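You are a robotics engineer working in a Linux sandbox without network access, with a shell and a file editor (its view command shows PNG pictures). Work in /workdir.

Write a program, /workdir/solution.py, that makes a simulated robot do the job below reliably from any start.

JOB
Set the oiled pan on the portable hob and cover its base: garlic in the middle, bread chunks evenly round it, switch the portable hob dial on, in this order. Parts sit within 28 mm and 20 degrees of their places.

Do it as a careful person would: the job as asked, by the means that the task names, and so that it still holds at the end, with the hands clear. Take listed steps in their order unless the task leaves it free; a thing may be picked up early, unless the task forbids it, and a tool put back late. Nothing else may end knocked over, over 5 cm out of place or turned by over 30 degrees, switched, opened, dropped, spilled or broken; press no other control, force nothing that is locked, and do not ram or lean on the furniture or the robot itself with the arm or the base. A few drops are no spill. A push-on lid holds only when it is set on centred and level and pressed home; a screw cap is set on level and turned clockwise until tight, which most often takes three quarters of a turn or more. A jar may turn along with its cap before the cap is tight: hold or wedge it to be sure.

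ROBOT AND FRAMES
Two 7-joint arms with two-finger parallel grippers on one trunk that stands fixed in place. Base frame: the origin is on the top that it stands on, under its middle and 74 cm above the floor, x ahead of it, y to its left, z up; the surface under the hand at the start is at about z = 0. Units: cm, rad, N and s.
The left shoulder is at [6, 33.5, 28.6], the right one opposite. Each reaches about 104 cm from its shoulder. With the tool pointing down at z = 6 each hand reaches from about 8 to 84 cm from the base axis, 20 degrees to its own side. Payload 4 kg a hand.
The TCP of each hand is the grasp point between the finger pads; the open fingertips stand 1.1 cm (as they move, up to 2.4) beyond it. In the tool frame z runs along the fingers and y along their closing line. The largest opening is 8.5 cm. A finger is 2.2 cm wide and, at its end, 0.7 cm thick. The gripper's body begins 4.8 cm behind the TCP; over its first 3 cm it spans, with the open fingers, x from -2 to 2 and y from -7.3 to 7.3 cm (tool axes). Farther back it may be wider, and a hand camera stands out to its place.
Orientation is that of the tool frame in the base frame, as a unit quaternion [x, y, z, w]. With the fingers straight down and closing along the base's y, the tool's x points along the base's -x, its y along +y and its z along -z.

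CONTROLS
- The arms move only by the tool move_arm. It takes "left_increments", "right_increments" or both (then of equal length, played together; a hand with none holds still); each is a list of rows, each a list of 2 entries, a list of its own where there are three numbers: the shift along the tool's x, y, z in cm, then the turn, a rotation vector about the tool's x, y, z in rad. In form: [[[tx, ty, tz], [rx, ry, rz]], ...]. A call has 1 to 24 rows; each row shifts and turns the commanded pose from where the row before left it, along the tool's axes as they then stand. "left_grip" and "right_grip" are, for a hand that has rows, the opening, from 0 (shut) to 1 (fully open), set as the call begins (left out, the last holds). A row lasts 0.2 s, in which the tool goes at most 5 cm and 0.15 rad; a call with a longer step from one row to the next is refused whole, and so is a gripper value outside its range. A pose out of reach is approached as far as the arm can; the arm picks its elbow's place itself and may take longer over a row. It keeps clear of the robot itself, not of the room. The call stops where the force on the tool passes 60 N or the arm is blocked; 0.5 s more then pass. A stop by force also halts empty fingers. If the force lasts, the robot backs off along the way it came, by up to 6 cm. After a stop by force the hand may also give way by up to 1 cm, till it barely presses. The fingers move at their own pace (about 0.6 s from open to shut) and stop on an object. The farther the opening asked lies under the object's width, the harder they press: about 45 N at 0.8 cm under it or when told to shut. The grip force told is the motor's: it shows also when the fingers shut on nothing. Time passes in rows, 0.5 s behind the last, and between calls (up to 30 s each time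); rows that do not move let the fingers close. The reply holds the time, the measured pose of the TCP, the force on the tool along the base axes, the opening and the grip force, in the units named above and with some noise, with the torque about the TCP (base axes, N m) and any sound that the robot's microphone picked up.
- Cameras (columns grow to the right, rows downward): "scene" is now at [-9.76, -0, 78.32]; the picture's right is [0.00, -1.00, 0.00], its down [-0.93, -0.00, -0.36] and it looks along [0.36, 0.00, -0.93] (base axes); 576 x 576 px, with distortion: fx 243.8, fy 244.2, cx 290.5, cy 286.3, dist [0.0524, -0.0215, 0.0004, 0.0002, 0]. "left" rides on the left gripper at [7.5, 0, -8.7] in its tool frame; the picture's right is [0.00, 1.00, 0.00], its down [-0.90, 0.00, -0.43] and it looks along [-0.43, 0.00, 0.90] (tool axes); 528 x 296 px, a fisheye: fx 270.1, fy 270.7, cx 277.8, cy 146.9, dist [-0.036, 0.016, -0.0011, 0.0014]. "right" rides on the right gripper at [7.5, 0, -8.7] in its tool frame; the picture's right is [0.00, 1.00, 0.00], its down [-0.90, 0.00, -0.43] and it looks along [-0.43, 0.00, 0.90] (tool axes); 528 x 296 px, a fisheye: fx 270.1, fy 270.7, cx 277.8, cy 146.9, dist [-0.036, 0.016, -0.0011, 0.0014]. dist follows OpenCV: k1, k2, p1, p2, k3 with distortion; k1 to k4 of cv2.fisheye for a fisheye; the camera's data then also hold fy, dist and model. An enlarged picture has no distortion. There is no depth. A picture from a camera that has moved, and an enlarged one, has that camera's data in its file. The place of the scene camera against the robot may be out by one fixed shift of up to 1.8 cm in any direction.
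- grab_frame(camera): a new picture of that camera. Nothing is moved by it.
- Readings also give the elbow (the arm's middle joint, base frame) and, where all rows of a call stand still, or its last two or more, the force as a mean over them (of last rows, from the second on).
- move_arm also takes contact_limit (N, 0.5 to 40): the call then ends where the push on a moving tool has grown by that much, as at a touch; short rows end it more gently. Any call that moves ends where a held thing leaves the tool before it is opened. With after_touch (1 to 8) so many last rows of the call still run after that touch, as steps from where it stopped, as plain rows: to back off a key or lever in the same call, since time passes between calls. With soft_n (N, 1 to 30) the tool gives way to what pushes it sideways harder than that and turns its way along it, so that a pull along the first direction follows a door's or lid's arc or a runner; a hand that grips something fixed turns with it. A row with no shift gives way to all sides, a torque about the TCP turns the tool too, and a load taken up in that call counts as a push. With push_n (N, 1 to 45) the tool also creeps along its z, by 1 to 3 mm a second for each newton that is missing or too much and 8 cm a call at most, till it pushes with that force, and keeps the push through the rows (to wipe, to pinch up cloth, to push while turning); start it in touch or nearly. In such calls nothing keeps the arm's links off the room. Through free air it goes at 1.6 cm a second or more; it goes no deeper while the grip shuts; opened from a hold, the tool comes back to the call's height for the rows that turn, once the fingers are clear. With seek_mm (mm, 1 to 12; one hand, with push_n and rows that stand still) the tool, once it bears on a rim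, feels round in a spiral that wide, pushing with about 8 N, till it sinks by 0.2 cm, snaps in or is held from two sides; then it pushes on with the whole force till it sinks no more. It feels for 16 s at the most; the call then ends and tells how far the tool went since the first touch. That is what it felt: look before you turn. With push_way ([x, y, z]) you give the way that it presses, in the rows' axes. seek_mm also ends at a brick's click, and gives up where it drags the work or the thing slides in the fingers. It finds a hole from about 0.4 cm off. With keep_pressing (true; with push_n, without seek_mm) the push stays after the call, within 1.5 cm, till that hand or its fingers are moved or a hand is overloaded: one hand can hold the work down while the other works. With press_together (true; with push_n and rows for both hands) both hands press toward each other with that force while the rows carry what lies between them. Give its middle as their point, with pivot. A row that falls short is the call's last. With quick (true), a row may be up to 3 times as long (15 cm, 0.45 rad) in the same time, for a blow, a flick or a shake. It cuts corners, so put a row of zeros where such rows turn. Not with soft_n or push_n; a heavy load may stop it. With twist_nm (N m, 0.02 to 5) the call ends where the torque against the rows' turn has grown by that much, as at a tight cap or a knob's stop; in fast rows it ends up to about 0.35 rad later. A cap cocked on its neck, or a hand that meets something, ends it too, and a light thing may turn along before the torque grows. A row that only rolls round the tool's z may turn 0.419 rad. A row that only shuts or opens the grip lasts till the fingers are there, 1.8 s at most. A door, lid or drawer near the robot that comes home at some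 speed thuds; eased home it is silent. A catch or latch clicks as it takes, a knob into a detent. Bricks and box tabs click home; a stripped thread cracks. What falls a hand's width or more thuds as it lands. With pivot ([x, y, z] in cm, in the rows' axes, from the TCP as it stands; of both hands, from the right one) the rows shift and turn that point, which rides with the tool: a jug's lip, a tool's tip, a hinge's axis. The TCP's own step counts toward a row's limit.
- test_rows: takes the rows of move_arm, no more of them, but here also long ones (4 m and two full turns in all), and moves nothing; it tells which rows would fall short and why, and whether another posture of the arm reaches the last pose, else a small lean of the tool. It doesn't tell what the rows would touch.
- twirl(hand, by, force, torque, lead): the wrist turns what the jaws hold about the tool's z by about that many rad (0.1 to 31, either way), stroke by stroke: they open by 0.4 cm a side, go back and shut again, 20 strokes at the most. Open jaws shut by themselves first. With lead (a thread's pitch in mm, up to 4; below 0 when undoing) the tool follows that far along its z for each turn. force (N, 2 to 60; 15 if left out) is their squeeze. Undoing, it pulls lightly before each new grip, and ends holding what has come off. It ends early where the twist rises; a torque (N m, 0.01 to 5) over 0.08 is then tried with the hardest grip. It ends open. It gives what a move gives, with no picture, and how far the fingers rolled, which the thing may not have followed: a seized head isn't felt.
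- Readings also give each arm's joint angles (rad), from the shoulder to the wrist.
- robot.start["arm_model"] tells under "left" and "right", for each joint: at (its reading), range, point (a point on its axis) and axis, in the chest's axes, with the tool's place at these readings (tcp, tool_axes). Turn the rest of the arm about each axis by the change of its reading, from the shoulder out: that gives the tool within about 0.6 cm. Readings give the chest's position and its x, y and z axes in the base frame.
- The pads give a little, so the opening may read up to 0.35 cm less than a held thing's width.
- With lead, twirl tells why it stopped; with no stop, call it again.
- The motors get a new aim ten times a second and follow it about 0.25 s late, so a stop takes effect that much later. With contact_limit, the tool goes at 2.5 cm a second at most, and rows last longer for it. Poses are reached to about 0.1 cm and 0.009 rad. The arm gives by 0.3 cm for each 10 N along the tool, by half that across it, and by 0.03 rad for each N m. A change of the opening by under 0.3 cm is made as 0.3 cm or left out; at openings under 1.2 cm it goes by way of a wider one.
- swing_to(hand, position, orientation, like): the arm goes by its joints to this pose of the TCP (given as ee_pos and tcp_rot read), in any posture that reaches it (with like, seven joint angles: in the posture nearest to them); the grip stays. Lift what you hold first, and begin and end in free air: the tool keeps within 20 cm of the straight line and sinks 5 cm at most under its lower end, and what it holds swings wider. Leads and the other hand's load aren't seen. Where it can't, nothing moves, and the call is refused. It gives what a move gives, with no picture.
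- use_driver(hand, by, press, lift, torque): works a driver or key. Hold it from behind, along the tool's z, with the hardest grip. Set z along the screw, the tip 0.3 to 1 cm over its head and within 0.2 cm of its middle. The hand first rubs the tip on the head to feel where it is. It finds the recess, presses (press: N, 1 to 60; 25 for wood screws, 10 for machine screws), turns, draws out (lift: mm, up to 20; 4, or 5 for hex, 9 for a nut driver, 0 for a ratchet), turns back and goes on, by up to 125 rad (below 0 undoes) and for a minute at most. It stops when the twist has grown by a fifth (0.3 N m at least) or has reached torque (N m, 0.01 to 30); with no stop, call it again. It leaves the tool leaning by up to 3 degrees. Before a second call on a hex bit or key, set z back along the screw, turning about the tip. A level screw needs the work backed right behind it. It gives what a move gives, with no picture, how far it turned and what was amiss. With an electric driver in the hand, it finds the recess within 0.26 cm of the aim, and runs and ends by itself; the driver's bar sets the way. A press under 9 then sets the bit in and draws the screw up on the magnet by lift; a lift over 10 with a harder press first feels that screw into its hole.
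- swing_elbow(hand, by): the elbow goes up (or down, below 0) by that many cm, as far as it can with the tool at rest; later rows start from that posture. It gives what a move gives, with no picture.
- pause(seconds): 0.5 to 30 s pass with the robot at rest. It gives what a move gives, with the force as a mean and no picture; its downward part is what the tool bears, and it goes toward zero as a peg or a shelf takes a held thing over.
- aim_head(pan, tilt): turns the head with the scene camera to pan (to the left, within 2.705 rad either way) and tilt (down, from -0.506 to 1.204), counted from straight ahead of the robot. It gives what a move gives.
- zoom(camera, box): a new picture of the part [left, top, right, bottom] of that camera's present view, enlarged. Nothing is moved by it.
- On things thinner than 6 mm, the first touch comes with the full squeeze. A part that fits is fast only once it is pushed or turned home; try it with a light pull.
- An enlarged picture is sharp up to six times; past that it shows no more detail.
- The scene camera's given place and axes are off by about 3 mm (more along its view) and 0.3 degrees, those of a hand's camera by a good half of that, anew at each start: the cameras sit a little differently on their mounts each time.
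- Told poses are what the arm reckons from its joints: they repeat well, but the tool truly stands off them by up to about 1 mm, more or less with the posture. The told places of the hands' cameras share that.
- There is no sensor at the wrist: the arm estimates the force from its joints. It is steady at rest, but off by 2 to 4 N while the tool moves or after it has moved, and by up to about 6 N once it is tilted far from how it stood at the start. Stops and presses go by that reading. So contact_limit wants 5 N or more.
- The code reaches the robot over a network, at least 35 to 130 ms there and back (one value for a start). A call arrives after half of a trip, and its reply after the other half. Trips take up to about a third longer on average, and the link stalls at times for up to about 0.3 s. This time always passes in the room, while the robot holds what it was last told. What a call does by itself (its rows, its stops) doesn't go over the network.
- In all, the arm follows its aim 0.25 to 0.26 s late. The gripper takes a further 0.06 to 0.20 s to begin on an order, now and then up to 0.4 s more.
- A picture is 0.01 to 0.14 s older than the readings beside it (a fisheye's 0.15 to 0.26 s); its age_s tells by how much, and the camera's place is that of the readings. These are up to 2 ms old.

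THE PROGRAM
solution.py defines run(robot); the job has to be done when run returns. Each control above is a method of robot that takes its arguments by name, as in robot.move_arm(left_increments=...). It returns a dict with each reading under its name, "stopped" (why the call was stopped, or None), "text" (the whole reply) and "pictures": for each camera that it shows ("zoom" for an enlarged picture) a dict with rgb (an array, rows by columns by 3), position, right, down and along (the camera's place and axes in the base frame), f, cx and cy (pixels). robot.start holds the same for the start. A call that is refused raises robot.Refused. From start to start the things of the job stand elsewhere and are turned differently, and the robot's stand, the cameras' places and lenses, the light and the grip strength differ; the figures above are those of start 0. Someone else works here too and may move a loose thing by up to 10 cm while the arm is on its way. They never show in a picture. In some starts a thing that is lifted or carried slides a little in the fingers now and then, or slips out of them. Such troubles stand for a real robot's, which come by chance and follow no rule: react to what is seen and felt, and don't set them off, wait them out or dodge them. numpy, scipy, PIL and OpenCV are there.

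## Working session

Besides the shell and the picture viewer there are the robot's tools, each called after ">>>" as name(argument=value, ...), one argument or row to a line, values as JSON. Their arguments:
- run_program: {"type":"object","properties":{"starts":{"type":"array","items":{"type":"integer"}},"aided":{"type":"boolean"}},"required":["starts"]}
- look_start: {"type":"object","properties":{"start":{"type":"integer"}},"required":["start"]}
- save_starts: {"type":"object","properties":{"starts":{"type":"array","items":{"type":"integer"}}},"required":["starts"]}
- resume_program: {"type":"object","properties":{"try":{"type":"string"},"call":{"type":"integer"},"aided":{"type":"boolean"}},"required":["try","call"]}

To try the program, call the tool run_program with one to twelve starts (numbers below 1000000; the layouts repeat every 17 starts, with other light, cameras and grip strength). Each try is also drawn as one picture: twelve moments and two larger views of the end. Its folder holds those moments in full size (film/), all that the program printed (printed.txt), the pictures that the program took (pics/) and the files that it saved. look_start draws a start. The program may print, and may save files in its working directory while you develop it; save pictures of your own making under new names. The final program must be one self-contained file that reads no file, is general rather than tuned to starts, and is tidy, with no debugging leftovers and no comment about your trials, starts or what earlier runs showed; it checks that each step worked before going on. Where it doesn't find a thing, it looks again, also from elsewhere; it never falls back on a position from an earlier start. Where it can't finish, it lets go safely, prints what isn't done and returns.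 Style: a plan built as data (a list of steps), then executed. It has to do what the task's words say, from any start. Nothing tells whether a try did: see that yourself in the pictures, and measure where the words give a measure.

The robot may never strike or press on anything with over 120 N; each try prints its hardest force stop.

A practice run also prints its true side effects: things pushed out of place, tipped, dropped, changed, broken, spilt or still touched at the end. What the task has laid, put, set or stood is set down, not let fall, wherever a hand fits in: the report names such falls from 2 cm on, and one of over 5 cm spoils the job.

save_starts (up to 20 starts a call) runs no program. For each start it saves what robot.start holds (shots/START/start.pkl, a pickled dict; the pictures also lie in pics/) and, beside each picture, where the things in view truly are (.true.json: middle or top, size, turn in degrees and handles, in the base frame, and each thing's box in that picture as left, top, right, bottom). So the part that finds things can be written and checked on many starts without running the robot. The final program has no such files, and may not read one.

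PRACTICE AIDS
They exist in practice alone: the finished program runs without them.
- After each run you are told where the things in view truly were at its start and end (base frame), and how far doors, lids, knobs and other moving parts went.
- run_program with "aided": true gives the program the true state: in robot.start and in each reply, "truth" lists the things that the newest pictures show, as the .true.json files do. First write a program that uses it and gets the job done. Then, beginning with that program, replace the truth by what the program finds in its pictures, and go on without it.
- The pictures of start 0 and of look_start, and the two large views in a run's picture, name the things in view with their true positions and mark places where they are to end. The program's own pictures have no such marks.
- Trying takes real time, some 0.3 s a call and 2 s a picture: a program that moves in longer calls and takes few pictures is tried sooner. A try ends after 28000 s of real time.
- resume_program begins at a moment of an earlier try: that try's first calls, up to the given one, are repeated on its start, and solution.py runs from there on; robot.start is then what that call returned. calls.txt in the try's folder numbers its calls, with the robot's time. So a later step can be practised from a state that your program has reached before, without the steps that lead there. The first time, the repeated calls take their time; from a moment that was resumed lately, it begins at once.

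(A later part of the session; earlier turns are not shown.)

>>> run_program(
  starts=[0,3,8,10,15,12],
  aided=true,
)

```text
start 0: the program ran to its end; ended at 1361 s after 710 calls; force stops 0; side effects: none; picture: runs/018_start0/film.png
truly, at the start (base frame, cm): oiled pan middle [47.2, 26.5, 3.3], turned 15.0 degrees; garlic clove middle [43.6, -16.4, 0.9], turned -55.0 degrees; bread chunk middle [27.3, -11.7, 2.3], turned -178.0 degrees; bread chunk middle [29.6, -38.6, 2.4], turned -73.0 degrees; bread chunk middle [13.4, -18.8, 1.5], turned -22.0 degrees; bread chunk middle [22.6, -34.9, 3.1], turned -23.0 degrees; bread chunk middle [39.9, -41.7, 1.5], turned 63.0 degrees; bread chunk middle [15.7, -27.1, 1.5], turned 80.0 degrees; bread chunk middle [37.8, -24.9, 3.1], turned 91.0 degrees; bread chunk middle [40.6, -34.9, 3.1], turned -162.0 degrees; portable hob dial middle [18.8, -3.1, 6.3], turned to 0.0 degrees (shut 0.0, open 90.0); leaflet middle [57.4, -26.6, 13.3], turned -90.0 degrees; bread board middle [30.0, -25.1, 0.8], turned -90.0 degrees
truly, at the end (base frame, cm): oiled pan middle [31.5, 8.9, 8.5], turned -150.0 degrees; garlic clove middle [34.8, 3.4, 6.6], turned -90.0 degrees; bread chunk middle [30.4, 8.0, 7.2], turned 131.0 degrees; bread chunk middle [40.5, 3.2, 7.2], turned -6.0 degrees; bread chunk middle [10.1, -27.2, 1.2], turned 82.0 degrees; bread chunk middle [30.2, -1.1, 7.2], turned -131.0 degrees; bread chunk middle [29.5, 3.6, 7.2], turned -180.0 degrees; bread chunk middle [39.5, 7.5, 7.2], turned 45.0 degrees; bread chunk middle [35.1, 9.0, 7.2], turned 92.0 degrees; bread chunk middle [34.8, -2.1, 7.2], turned -90.0 degrees; portable hob dial middle [18.8, -3.1, 6.3], turned to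 0.0 degrees (shut 0.0, open 90.0); bread board middle [30.0, -25.1, 0.8], turned -90.0 degrees
truly, parts that move: portable hob dial turns from 0 (shut) to 90 (open) degrees: 0 at the start, 0 to 0 on the way, 0 at the end
   
lay a bread chunk in place 6: the right arm ended 10.1 cm and 0.67 rad short (stopped in r
   
lay a bread chunk in place 6: the right arm ended 21.1 cm and 0.91 rad short (stopped in r
   
lay a bread chunk in place 7: a bread chunk is not where it was seen
   
lay a bread chunk in place 7: the right arm ended 4.4 cm and 0.00 rad short (stopped in ro
   
lay a bread chunk in place 8: the fingers cannot get at a bread chunk
   
lay a bread chunk in place 8: the fingers cannot get at a bread chunk
   
lay a bread chunk in place 8: the fingers cannot get at a bread chunk
   
lay a bread chunk in place 8: the fingers cannot get at a bread chunk
   
lay a bread chunk in place 8: the fingers cannot get at a bread chunk
   
lay a bread chunk in place 8: the fingers cannot get at a bread chunk
Not done:

start 3: the program ran to its end; ended at 620 s after 300 calls; force stops 0; side effects: none; picture: runs/018_start3/film.png
truly, at the start (base frame, cm): oiled pan middle [34.5, 46.7, 3.3], turned -133.0 degrees; garlic clove middle [23.1, -1.2, 0.8], turned 176.0 degrees; bread chunk middle [39.8, -30.7, 1.5], turned -115.0 degrees; bread chunk middle [24.1, -22.1, 3.1], turned 164.0 degrees; bread chunk middle [35.3, -7.5, 3.1], turned -6.0 degrees; bread chunk middle [49.6, -8.0, 2.0], turned 6.0 degrees; bread chunk middle [34.9, -22.8, 3.1], turned -4.0 degrees; bread chunk middle [19.1, -9.7, 1.5], turned -107.0 degrees; bread chunk middle [42.8, -14.9, 3.1], turned 91.0 degrees; bread chunk middle [32.1, -29.5, 1.5], turned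 -66.0 degrees; portable hob dial middle [23.8, 6.9, 6.3], turned to 0.0 degrees (shut 0.0, open 90.0); leaflet middle [62.4, -16.6, 13.3], turned -90.0 degrees; bread board middle [35.0, -15.1, 0.8], turned -90.0 degrees
truly, at the end (base frame, cm): oiled pan middle [35.5, 19.5, 8.5], turned -150.0 degrees; garlic clove middle [32.7, -1.2, 0.9], turned 140.0 degrees; bread chunk middle [39.8, -30.7, 1.5], turned -115.0 degrees; bread chunk middle [24.1, -22.1, 3.1], turned 164.0 degrees; bread chunk middle [35.3, -7.5, 3.1], turned -6.0 degrees; bread chunk middle [49.6, -8.0, 2.0], turned 6.0 degrees; bread chunk middle [34.9, -22.8, 3.1], turned -4.0 degrees; bread chunk middle [19.1, -9.7, 1.5], turned -107.0 degrees; bread chunk middle [42.8, -14.9, 3.1], turned 91.0 degrees; bread chunk middle [32.1, -29.5, 1.5], turned -66.0 degrees; portable hob dial middle [23.8, 6.9, 6.3], turned to 0.0 degrees (shut 0.0, open 90.0); bread board middle [35.0, -15.1, 0.8], turned -90.0 degrees
truly, parts that move: portable hob dial turns from 0 (shut) to 90 (open) degrees: 0 at the start, 0 to 0 on the way, 0 at the end
   
lay a garlic clove in place 0: the garlic clove has slipped
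   
lay a garlic clove in place 0: the fingers cannot get at a garlic clove
   
lay a garlic clove in place 0: the right arm ended 1.4 cm and 0.01 rad short (stopped in r
   
lay a garlic clove in place 0: the fingers cannot get at a garlic clove
   
lay a garlic clove in place 0: the right arm ended 1.6 cm and 0.01 rad short (stopped in r
   
lay a garlic clove in place 0: the right arm ended 1.7 cm and 0.01 rad short (stopped in r
Not done:

start 8: the program ran to its end; ended at 1083 s after 550 calls; force stops 0; side effects: none; picture: runs/018_start8/film.png
truly, at the start (base frame, cm): oiled pan middle [39.0, 43.8, 3.3], turned 49.0 degrees; garlic clove middle [21.6, -24.3, 0.9], turned 50.0 degrees; bread chunk middle [24.1, -9.3, 3.1], turned -58.0 degrees; bread chunk middle [37.9, -29.2, 1.5], turned 22.0 degrees; bread chunk middle [35.3, -7.5, 3.1], turned -6.0 degrees; bread chunk middle [20.3, -17.0, 1.5], turned 100.0 degrees; bread chunk middle [32.3, -31.3, 1.5], turned 32.0 degrees; bread chunk middle [50.8, -8.5, 1.2], turned -167.0 degrees; bread chunk middle [42.8, -14.9, 3.1], turned 91.0 degrees; bread chunk middle [18.9, 0.7, 1.5], turned 83.0 degrees; portable hob dial middle [23.8, 6.9, 6.3], turned to 0.0 degrees (shut 0.0, open 90.0); leaflet middle [62.4, -16.6, 13.3], turned -90.0 degrees; bread board middle [35.0, -15.1, 0.8], turned -90.0 degrees
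truly, at the end (base frame, cm): oiled pan middle [35.8, 19.2, 8.5], turned -150.0 degrees; garlic clove middle [39.4, 13.8, 6.6], turned -89.0 degrees; bread chunk middle [43.8, 18.1, 7.2], turned 45.0 degrees; bread chunk middle [39.5, 19.2, 7.2], turned 91.0 degrees; bread chunk middle [39.3, 8.7, 7.2], turned -93.0 degrees; bread chunk middle [34.6, 9.4, 7.2], turned -136.0 degrees; bread chunk middle [33.9, 13.9, 7.2], turned -178.0 degrees; bread chunk middle [43.5, 9.3, 7.2], turned -44.0 degrees; bread chunk middle [34.9, 18.3, 7.2], turned 138.0 degrees; bread chunk middle [44.3, 13.7, 7.2], turned -5.0 degrees; portable hob dial middle [23.8, 6.9, 6.3], turned to 89.3 degrees (shut 0.0, open 90.0); bread board middle [35.0, -15.1, 0.8], turned -90.0 degrees
truly, parts that move: portable hob dial turns from 0 (shut) to 90 (open) degrees: 0 at the start, 0 to 89.3 on the way, 89.3 at the end
   
lay a bread chunk in place 1: the right arm has no free way
   
lay a bread chunk in place 7: the right arm ended 2.4 cm and 0.00 rad short (stopped in ro
   
lay a bread chunk in place 8: a bread chunk is not where it was seen
   
   
Done: the pan is on the hob with its base covered, and the hob is on.

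start 10: the program ran to its end; ended at 1183 s after 563 calls; force stops 0; side effects: none; picture: runs/018_start10/film.png
truly, at the start (base frame, cm): oiled pan middle [45.1, 36.2, 3.3], turned 161.0 degrees; garlic clove middle [28.1, -39.7, 2.5], turned -85.0 degrees; bread chunk middle [21.4, -42.8, 1.5], turned 12.0 degrees; bread chunk middle [32.4, -47.7, 1.5], turned -125.0 degrees; bread chunk middle [36.8, -23.0, 3.1], turned -7.0 degrees; bread chunk middle [33.7, -31.2, 3.1], turned 127.0 degrees; bread chunk middle [36.1, -38.2, 3.1], turned -5.0 degrees; bread chunk middle [46.6, -16.6, 1.5], turned 166.0 degrees; bread chunk middle [44.1, -30.6, 3.1], turned 89.0 degrees; bread chunk middle [28.6, -18.8, 3.1], turned -148.0 degrees; portable hob dial middle [23.8, -8.1, 6.3], turned to 0.0 degrees (shut 0.0, open 90.0); leaflet middle [62.4, -32.4, 13.3], turned -90.0 degrees; bread board middle [36.3, -30.6, 0.8], turned -91.0 degrees
truly, at the end (base frame, cm): oiled pan middle [36.7, 3.5, 8.5], turned -150.0 degrees; garlic clove middle [40.1, -1.8, 6.6], turned -86.0 degrees; bread chunk middle [35.1, -1.8, 7.2], turned 177.0 degrees; bread chunk middle [45.7, -2.0, 7.2], turned -1.0 degrees; bread chunk middle [40.0, -7.5, 7.2], turned -92.0 degrees; bread chunk middle [40.2, 3.7, 7.2], turned 86.0 degrees; bread chunk middle [35.8, 2.4, 7.2], turned 136.0 degrees; bread chunk middle [44.4, -6.4, 7.2], turned -45.0 degrees; bread chunk middle [44.5, 2.4, 7.2], turned 47.0 degrees; bread chunk middle [35.5, -6.4, 7.2], turned -138.0 degrees; portable hob dial middle [23.8, -8.1, 6.3], turned to 90.0 degrees (shut 0.0, open 90.0); bread board middle [36.1, -30.6, 0.8], turned -90.0 degrees
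truly, parts that move: portable hob dial turns from 0 (shut) to 90 (open) degrees: 0 at the start, 0 to 90 on the way, 90 at the end
   
lay a bread chunk in place 4: the fingers found no bread chunk
   
lay a bread chunk in place 7: the bread chunk has slipped
   
lay a bread chunk in place 7: a bread chunk is not where it was seen
   
lay a bread chunk in place 7: the right arm ended 12.2 cm and 0.63 rad short (stopped in r
   
   
Done: the pan is on the hob with its base covered, and the hob is on.

start 15: the program ran to its end; ended at 778 s after 383 calls; force stops 0; side effects: chunk broken; chunk broken; chunk broken; chunk broken; picture: runs/018_start15/film.png
truly, at the start (base frame, cm): oiled pan middle [34.5, 37.1, 3.3], turned 63.0 degrees; garlic clove middle [28.8, -36.9, 0.9], turned -81.0 degrees; bread chunk middle [18.5, -17.8, 1.5], turned 72.0 degrees; bread chunk middle [18.2, -26.0, 1.5], turned 141.0 degrees; bread chunk middle [35.3, -12.5, 3.1], turned -6.0 degrees; bread chunk middle [25.8, -27.2, 3.1], turned -63.0 degrees; bread chunk middle [34.9, -27.7, 3.1], turned -4.0 degrees; bread chunk middle [47.4, -6.3, 2.0], turned 29.0 degrees; bread chunk middle [42.8, -19.9, 3.1], turned 91.0 degrees; bread chunk middle [42.5, -31.5, 3.1], turned -178.0 degrees; portable hob dial middle [23.8, 1.9, 6.3], turned to 0.0 degrees (shut 0.0, open 90.0); leaflet middle [61.1, -22.7, 13.3], turned -91.0 degrees; bread board middle [35.0, -20.1, 0.8], turned -90.0 degrees
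truly, at the end (base frame, cm): oiled pan middle [36.4, 13.6, 8.5], turned -150.0 degrees; garlic clove middle [39.8, 8.1, 6.6], turned -90.0 degrees; bread chunk middle [39.9, 13.6, 7.2], turned 91.0 degrees; bread chunk middle [35.1, 4.0, 7.2], turned -131.0 degrees; bread chunk middle [34.7, 8.0, 7.2], turned 176.0 degrees; bread chunk middle [45.2, 8.0, 7.2], turned -5.0 degrees; bread chunk middle [44.3, 12.3, 7.2], turned 47.0 degrees; bread chunk middle [44.1, 3.6, 7.2], turned -49.0 degrees; bread chunk middle [39.6, 2.9, 7.2], turned -92.0 degrees; bread chunk middle [35.6, 12.5, 7.2], turned 139.0 degrees; portable hob dial middle [23.8, 1.9, 6.3], turned to 89.1 degrees (shut 0.0, open 90.0); bread board middle [35.0, -20.1, 0.8], turned -90.0 degrees
truly, parts that move: portable hob dial turns from 0 (shut) to 90 (open) degrees: 0 at the start, 0 to 89.1 on the way, 89.1 at the end
   
lay a bread chunk in place 7: the fingers found no bread chunk
   
   
Done: the pan is on the hob with its base covered, and the hob is on.

start 12: the program ran to its end; ended at 971 s after 492 calls; force stops 0; side effects: none; picture: runs/018_start12/film.png
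truly, at the start (base frame, cm): oiled pan middle [40.8, 47.9, 3.3], turned 31.0 degrees; garlic clove middle [42.7, -21.4, 2.5], turned 32.0 degrees; bread chunk middle [30.0, -30.0, 1.5], turned -147.0 degrees; bread chunk middle [44.9, -30.1, 1.5], turned 85.0 degrees; bread chunk middle [36.9, -8.0, 3.1], turned -6.0 degrees; bread chunk middle [18.6, -2.1, 1.5], turned -64.0 degrees; bread chunk middle [18.2, -16.3, 1.5], turned 172.0 degrees; bread chunk middle [48.4, -2.4, 2.5], turned 161.0 degrees; bread chunk middle [44.3, -15.5, 3.1], turned 90.0 degrees; bread chunk middle [28.6, -21.3, 3.1], turned 86.0 degrees; portable hob dial middle [23.8, 6.9, 6.3], turned to 0.0 degrees (shut 0.0, open 90.0); leaflet middle [62.4, -16.6, 13.3], turned -90.0 degrees; bread board middle [36.5, -15.6, 0.8], turned -91.0 degrees
truly, at the end (base frame, cm): oiled pan middle [35.5, 19.2, 8.5], turned -150.0 degrees; garlic clove middle [38.9, 13.8, 6.6], turned -89.0 degrees; bread chunk middle [34.3, 9.4, 7.2], turned -133.0 degrees; bread chunk middle [43.4, 18.1, 7.2], turned 49.0 degrees; bread chunk middle [38.7, 8.7, 7.2], turned -92.0 degrees; bread chunk middle [33.7, 14.0, 7.2], turned 178.0 degrees; bread chunk middle [44.5, 13.6, 7.2], turned 2.0 degrees; bread chunk middle [49.3, -1.8, 2.0], turned 159.0 degrees; bread chunk middle [34.5, 18.3, 7.2], turned 137.0 degrees; bread chunk middle [39.0, 18.8, 7.2], turned 89.0 degrees; portable hob dial middle [23.8, 6.9, 6.3], turned to 0.0 degrees (shut 0.0, open 90.0); bread board middle [36.5, -15.6, 0.8], turned -91.0 degrees
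truly, parts that move: portable hob dial turns from 0 (shut) to 90 (open) degrees: 0 at the start, 0 to 0 on the way, 0 at the end
   
lay a bread chunk in place 4: the fingers found no bread chunk
   
lay a bread chunk in place 8: the right arm ended 2.4 cm and 0.00 rad short (stopped in ro
   
lay a bread chunk in place 8: a bread chunk is not where it was seen
   
lay a bread chunk in place 8: a bread chunk is not where it was seen
   
lay a bread chunk in place 8: a bread chunk is not where it was seen
   
lay a bread chunk in place 8: a bread chunk is not where it was seen
   
lay a bread chunk in place 8: a bread chunk is not where it was seen
Not done:
```

```bash
cd /workdir
grep 'pick' runs/018_start15/log.txt | cut -c1-150; grep -h 'in hand' runs/018_start15/log.txt | cut -c1-40 | tr '\n' ' '; echo; for s in 0 8 10 12; do echo "== $s"; grep 'pick' runs/018_start$s/log.txt | sed 's/goal.*//; s/pick cost//; s/gap 0.7 //' | tr '\n' '|'; echo; done; grep END runs/018*/log.txt
```

```text
[168] pick cost 2.7 w2.26 gap 0.7 slant 15 1.92>2.18/11.7 goal [39.72, 8.0, 6.55] y-90 t0 call 76 
[214] pick cost 1.8 w4.23 gap 0.7 slant 15 3.81>3.82/0.6 3.50>3.43/5.8 goal [45.27, 8.0, 7.2] y-0 t0 call 96 
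[257] pick cost 2.2 w3.67 gap 0.7 slant 15 3.25>3.2/2.9 goal [39.72, 13.55, 7.2] y90 t0 call 116 
[299] pick cost 1.6 w4.23 gap 0.7 slant 0 3.81>3.82/1.2 3.50>3.55/0.9 3.19>3.16/3.3 goal [34.67, 8.0, 7.2] y180 t0 call 137 
[348] pick cost 1.6 w4.23 gap 0.7 slant 0 3.81>3.74/2.6 goal [39.72, 2.95, 7.2] y-90 t0 call 159 
[394] pick cost 2.3 w3.67 gap 0.7 slant 0 3.25>3.31/1.5 2.94>3.0/1.0 2.63>2.69/1.3 goal [44.17, 12.45, 7.2] y45 t0 call 182 
[429] pick cost 2.3 w3.67 gap 0.7 slant 0 3.25>3.2/2.8 goal [35.27, 12.45, 7.2] y135 t0 call 200 
[479] pick cost 3.2 w4.37 gap 0.7 slant 30 3.97>3.98/0.1 3.95>4.02/1.9 goal [39.5, -19.5, 3.1] y-164 t0 call 220 
[586] pick cost 2.8 w3.67 gap 0.7 slant 0 3.25>3.28/0.0 2.94>3.0/0.2 2.63>2.57/6.8 goal [35.09, 3.72, 7.2] y-135 t0 call 279 
[653] pick cost 9.3 w4.84 gap 0.7 slant 7 3.80>3.82/0.0 3.49>3.51/0.7 3.18>3.2/1.7 goal [39.5, -19.5, 3.86] y-78 t48 call 311 
[696] pick cost 2.4 w3.67 gap 0.7 slant 0 3.25>3.31/0.4 2.94>2.89/5.4 goal [44.17, 3.55, 7.2] y-45 t0 call 332 
[176] in hand F11.7 p24 [39.74, 7.94, 11 [221] in hand F5.0 p29 [45.1, 8.03, 12.0 [263] in hand F3.0 p34 [39.69, 13.58, 12 [307] in hand F3.4 p39 [34.56, 7.98, 12. [357] in hand F1.7 p44 [39.72, 2.88, 12. [399] in hand F1.6 p49 [44.08, 12.42, 12 [435] in hand F2.8 p54 [35.17, 12.36, 12 [482] in hand F1.4 p59 [39.48, -19.57, 8 [591] in hand F6.3 p80 [35.0, 3.66, 12.1 [662] in hand F1.4 p87 [39.5, -19.53, 8. [699] in hand F4.9 p91 [44.1, 3.54, 12.2 
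== 0
[170]  3.9 w3.11 slant 0 2.77>2.73/0.0 2.46>2.48/1.7 |[209]  1.5 w2.26 slant 0 1.92>2.21/9.7 |[261]  1.8 w4.23 slant 19 3.81>3.84/1.6 3.50>3.63/3.6 |[312]  1.6 w3.67 slant 0 3.25>3.36/1.5 2.94>3.13/6.0 |[357]  1.6 w3.67 slant 0 3.25>3.32/2.8 |[412]  1.6 w3.67 slant 0 3.25>3.32/2.7 |[467]  3.0 w4.37 slant 30 3.95>4.03/0.7 3.64>3.76/3.9 |[504]  2.8 w3.67 slant 0 3.25>3.32/1.4 2.94>3.04/5.4 |[564]  2.8 w4.37 slant 30 3.95>4.03/1.0 3.64>3.72/2.3 |[640]  3.7 w3.67 slant 15 3.25>3.32/2.1 |[726]  5.8 w4.69 slant 18 4.27>4.28/1.8 |[761]  2.4 w3.67 slant 0 3.25>3.36/2.1 |[825]  5.3 w4.09 slant 36 3.05>3.0/0.4 2.74>2.73/0.4 2.43>2.48/1.7 |[1018]  6.6 w5.10 slant 36 4.68>4.77/0.0 4.37>4.37/0.7 4.06>4.12/2.4 |[1062]  2.3 w3.67 slant 0 3.25>3.28/0.1 2.94>3.0/3.4 |
== 8
[182]  5.6 w2.84 slant 15 2.50>2.56/0.0 2.19>2.16/0.1 1.88>2.12/9.2 |[224]  1.4 w2.26 slant 0 1.92>2.2/7.6 |[308]  1.6 w4.23 slant 0 3.81>3.83/1.6 3.50>3.64/1.8 |[350]  2.8 w3.96 slant 15 3.54>3.6/0.1 3.23>3.28/2.7 |[394]  2.1 w3.67 slant 15 3.25>3.37/2.5 |[433]  1.6 w4.23 slant 0 3.97>4.0/0.0 3.81>3.89/1.9 |[470]  2.5 w3.67 slant 0 3.25>3.31/2.4 |[512]  2.3 w3.67 slant 0 3.25>3.28/2.3 |[639]  2.7 w4.43 slant 15 4.01>4.03/0.6 3.70>3.76/3.5 |[676]  2.0 w3.67 slant 0 3.25>3.31/3.5 |[726]  13.1 w4.70 slant 19 3.97>3.96/0.2 4.28>4.36/2.6 |[816]  8.2 w4.32 slant 52 3.90>3.96/1.7 |[919]  8.8 w4.32 slant 36 3.90>3.96/0.1 3.59>3.67/2.0 |[969]  3.2 w3.96 slant 42 3.54>3.6/1.5 3.23>3.17/3.1 |[1006]  2.3 w3.67 slant 0 3.25>3.31/0.5 2.94>3.01/5.1 |
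== 10
[166]  2.8 w2.26 slant 15 1.92>2.19/12.3 |[218]  1.9 w4.23 slant 15 2.56>2.57/0.0 3.81>3.84/2.1 |[264]  1.7 w4.23 slant 15 3.81>3.76/2.3 |[314]  3.2 w4.24 slant 15 3.82>3.88/0.7 3.51>3.49/4.5 |[438]  2.0 w4.23 slant 15 3.81>3.81/2.0 |[478]  2.5 w3.67 slant 0 3.25>3.37/1.8 |[523]  2.3 w3.67 slant 0 3.25>3.37/1.5 2.94>2.99/5.1 |[578]  3.8 w4.95 slant 15 4.53>4.56/0.5 4.22>4.17/4.8 |[780]  8.4 w4.69 slant 8 4.27>4.28/1.1 3.96>4.05/2.6 |[863]  2.5 w4.37 slant 30 3.95>3.96/1.9 |[900]  2.3 w3.67 slant 0 3.25>3.37/3.9 |[949]  7.0 w3.90 slant 9 3.48>3.64/2.0 |[1010]  3.3 w3.67 slant 27 3.25>3.25/8.8 |[1099]  6.0 w4.09 gap 0.35 slant 15 3.67>3.67/2.7 |[1136]  2.0 w3.67 slant 0 3.25>3.28/3.4 |
== 12
[179]  1.4 w2.26 slant 0 1.92>2.2/7.1 |[224]  2.1 w3.67 slant 15 2.56>2.61/0.0 3.25>3.31/1.8 |[268]  2.4 w3.67 slant 15 3.25>3.31/2.3 |[315]  1.5 w4.23 slant 0 3.81>3.83/1.1 3.50>3.65/3.5 |[434]  1.6 w4.23 slant 0 3.81>3.89/1.1 3.50>3.6/3.1 |[470]  2.9 w3.67 slant 0 3.25>3.31/1.7 |[508]  2.3 w3.67 slant 0 3.25>3.31/2.4 |[572]  4.0 w5.00 slant 15 4.58>4.61/0.0 4.27>4.35/0.9 3.96>4.03/3.1 |[608]  2.3 w3.67 slant 0 3.25>3.28/2.7 |
runs/018_start0/log.txt:[1361] END real 1434 cpu 293 pics 255 calls 710
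runs/018_start10/log.txt:[1183] END real 1209 cpu 236 pics 177 calls 563
runs/018_start12/log.txt:[971] END real 959 cpu 137 pics 176 calls 492
runs/018_start15/log.txt:[778] END real 794 cpu 113 pics 108 calls 383
runs/018_start3/log.txt:[620] END real 628 cpu 138 pics 122 calls 300
runs/018_start8/log.txt:[1084] END real 1114 cpu 171 pics 168 calls 550
```

```bash
cd /workdir; ls dev; wc -l dev/*.py solution.py; cat dev/build.sh; cat dev/head.py dev/p0_sizes.py dev/p3_shapes.py
```

```text
base.py
build.sh
clove.pkl
collect.py
dial.py
ed.py
gen.py
geo.py
head.py
kin.py
lib.py
lib2.py
log.py
m1.py
m2.py
m3.py
m4.py
m5.py
m6.py
m7.py
m8.py
mont.py
p0_sizes.py
p1_geom.py
p2_arm.py
p3_shapes.py
p4_fit.py
p5_scene.py
p6_parts.py
p7_room.py
p8_job.py
sheet.py
sheet0.png
sheet1.png
sim.py
state1.pkl
state2.pkl
state3.pkl
t1.py
t2.py
t5.py
t5b.py
t5c.py
t6.py
t6b.py
t7.py
t8.py
t9.py
tilted.pkl
train.py
v.png
v2.png
v3.png
why.py
    75 dev/base.py
    38 dev/collect.py
     7 dev/dial.py
     4 dev/ed.py
    22 dev/gen.py
    22 dev/geo.py
     9 dev/head.py
    47 dev/kin.py
    29 dev/lib.py
    15 dev/lib2.py
    68 dev/log.py
    15 dev/m1.py
    24 dev/m2.py
    21 dev/m3.py
    12 dev/m4.py
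    21 dev/m5.py
    17 dev/m6.py
    19 dev/m7.py
    33 dev/m8.py
    14 dev/mont.py
    15 dev/p0_sizes.py
   164 dev/p1_geom.py
   204 dev/p2_arm.py
    41 dev/p3_shapes.py
   108 dev/p4_fit.py
   106 dev/p5_scene.py
   155 dev/p6_parts.py
   241 dev/p7_room.py
   408 dev/p8_job.py
    17 dev/sheet.py
    89 dev/sim.py
    10 dev/t1.py
     6 dev/t2.py
    14 dev/t5.py
     8 dev/t5b.py
    13 dev/t5c.py
    16 dev/t6.py
    11 dev/t6b.py
    36 dev/t7.py
    19 dev/t8.py
     4 dev/t9.py
    99 dev/train.py
    10 dev/why.py
  1519 solution.py
  3825 total
cd /workdir/dev; cat head.py p0_sizes.py p3_shapes.py p1_geom.py p2_arm.py p4_fit.py p5_scene.py p6_parts.py p7_room.py p8_job.py $(for x in "$@"; do echo $x.py; done) > ../solution.py; python -m py_compile ../solution.py && wc -l ../solution.py
from copy import copy
from dataclasses import dataclass, replace
from itertools import product

import cv2
import numpy as np
from numpy.linalg import inv
from scipy.spatial import ConvexHull
from scipy.spatial.transform import Rotation


# ------------------------------------------------------------------ the things' sizes (cm), and the leaflet's picture

HOB_TOP, RING_RADIUS = 5.2, 9.2
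HOB_CORNERS = (-17.5, -13, -HOB_TOP), (12.5, 13, 0)
DIAL, DIAL_RADIUS = np.array([-15, -6.5, 2.1]), 1.6
DIAL_OFF, DIAL_ON = np.radians(45), np.radians(-45)
PAN_FLOOR, OIL_RADIUS, RIM_RADIUS, RIM_HEIGHT, WALL_LEAN = 0.5, 8.7, 10.65, 4.5, 0.33
HANDLE, HANDLE_RADIUS = np.array([[12.5, 0, 3.9], [23.6, 0, 5.4]]), 1.1
BOARD_TOP, BOARD_HALF = 1.6, 12
LEAFLET_HALF, LEAFLET_LENGTH, LEAFLET_LEAN = 21, 30, 0.47

HANDLE_HEADING, GARLIC_HEADING = np.radians(120), np.radians(-90)
BREAD_PLACES = [(5.55, turn) for turn in (0, 90, 180, 270)] + [(6.3, turn) for turn in (45, 135, 225, 315)]

# A bread chunk in its own frame: the corners of its hull, and the rims of its crust and of its cut underside.
CHUNK_HULL = np.array([
    [-2.34, 0.62, -1.5], [2.11, -1.42, -1.49], [1.29, -1.9, -1.48], [-1.82, -1, -1.44], [1.28, 1.39, -1.38],
    [2.33, -1, -1.24], [2.23, -1.46, -1.21], [-0.06, 1.74, -1.18], [-2.29, -0.7, -0.87], [-1.47, -1.74, -0.86],
    [0.93, 1.77, -0.53], [-2.19, 0.48, -0.5], [-0.06, -1.9, 0.04], [1.79, 0.98, 0.15], [-1.76, -1.25, 0.33],
    [2.35, -0.9, 0.71], [0.79, -1.53, 0.77], [1.56, 0.58, 0.92], [-0.88, 1.72, 1.02], [1.83, -0.74, 1.15],
    [-1.14, -1.08, 1.17], [-0.51, -1.31, 1.19], [-0.37, 1.61, 1.22], [-0.89, 1.69, 1.5]])
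CHUNK_CRUST = np.array([
    [-1.07, 1.62, 1.14], [-0.15, 1.62, 0.89], [1.58, 0.99, 0.54], [1.77, 0.09, 0.8], [2.15, -0.78, 0.59],
    [1.16, -1.11, 0.89], [0.17, -1.28, 1.16], [-0.08, -1.04, 1.21], [-0.87, -0.81, 1.33]])
CHUNK_CUT = np.array([
    [-2.23, 0.68, -1.5], [-0.57, -0.99, -1.5], [0.18, -1.3, -1.5], [0.31, -0.6, -1.5], [0.02, 0.43, -1.5],
    [-0.57, 1.15, -1.5]])

# The garlic clove as oval sections (x, y, z, half width, half height) from root to tip, and its flat underside.
CLOVE_SECTIONS = np.array([
    [-1.65, 0.27, 0.02, 0.36, 0.23], [-1.46, 0.21, -0.14, 0.66, 0.62], [-0.86, 0.07, -0.16, 0.99, 1.01],
    [-0.01, 0.01, -0.13, 1.13, 1], [0.63, 0.05, -0.14, 0.98, 0.93], [1.3, 0.19, -0.12, 0.53, 0.47],
    [1.7, 0.31, -0.12, 0.09, 0.05]])
CLOVE_FLAT = -0.85

# How bread looks. Each row is a unit that weighs the eight traits of a pixel, adds a bias and, where the sum is
# positive, votes for crumb, crust and cut face.
BREAD_NET = np.array([
    [6.2, 10.83, 0.37, -7.35, 1.17, -1.46, -0.99, -1.09, -4.99, -0.09, 1.65, -2.02],
    [6.41, 4.97, -1.12, -5.92, -1.91, -2.49, 4.5, 0.28, -0.71, 0.71, -1.44, 0.79],
    [-20.05, -1.41, -2.81, -3.17, -2.46, -2.16, -2.2, -0.83, 1.78, -1.96, 0.08, -2.63],
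    [7.97, -1.53, -0.04, 18.67, -2.53, 0.76, -6.08, -2.7, -2.11, -1.7, -1.52, -0.68],
    [0.79, -6.13, 1.24, 7.29, -4.95, 3.13, 1.29, -0.24, 4.54, 0.76, -1.28, -1.06],
    [-2.11, 0.92, -0.1, -2.94, 7.8, 2.46, -10.12, 0.64, 0.87, 0.16, -2.01, 0.99],
    [-6.67, 14.26, 3.67, 0.28, 5.99, 0.26, -8.25, 0.93, -4.18, -1.98, 2.06, -1.54],
    [-5.5, 9.36, 0.2, -16.64, -1.26, -1.59, 3.52, 0.27, 1.17, -0.05, -2.36, -1.07],
    [0.16, 8.26, 2.67, -8.01, 5.78, 0.87, -1.94, -0.8, -0.87, -0.21, 1.83, 0.94],
    [-16.23, -17, -0.26, 7.52, -2.85, 1.09, -0.45, -2.88, 3.72, -1.22, 1.75, -3.46],
    [-0.27, 4.98, -1.74, -4.35, -3.95, -0.03, 6.19, -16.34, -0.44, -1.9, -2.32, -0.64],
    [10, -3.9, 0.94, -3.63, -2.94, 0.79, -6.71, 1.95, 1.69, 0.05, -0.93, 1.29],
    [-2.21, -7.63, -3.76, 5.31, 9.32, 1.45, 0.72, 2.38, -1.57, 1.47, 2, -0.29],
    [-1.05, 6.98, 0.96, -3.27, 9.32, 0.86, 8.73, -9.4, -2.08, -2.65, 1.22, 0.57],
    [5.8, 1.3, -0.84, 13.89, -9.5, 0.98, -1.25, 2.03, -0.14, -1.23, -0.7, -2.34],
    [-5.14, 11.88, 3.37, -9.59, 16.31, 0.99, 0.27, 1.7, 0.19, 2.05, 1.64, 1.34]])
```

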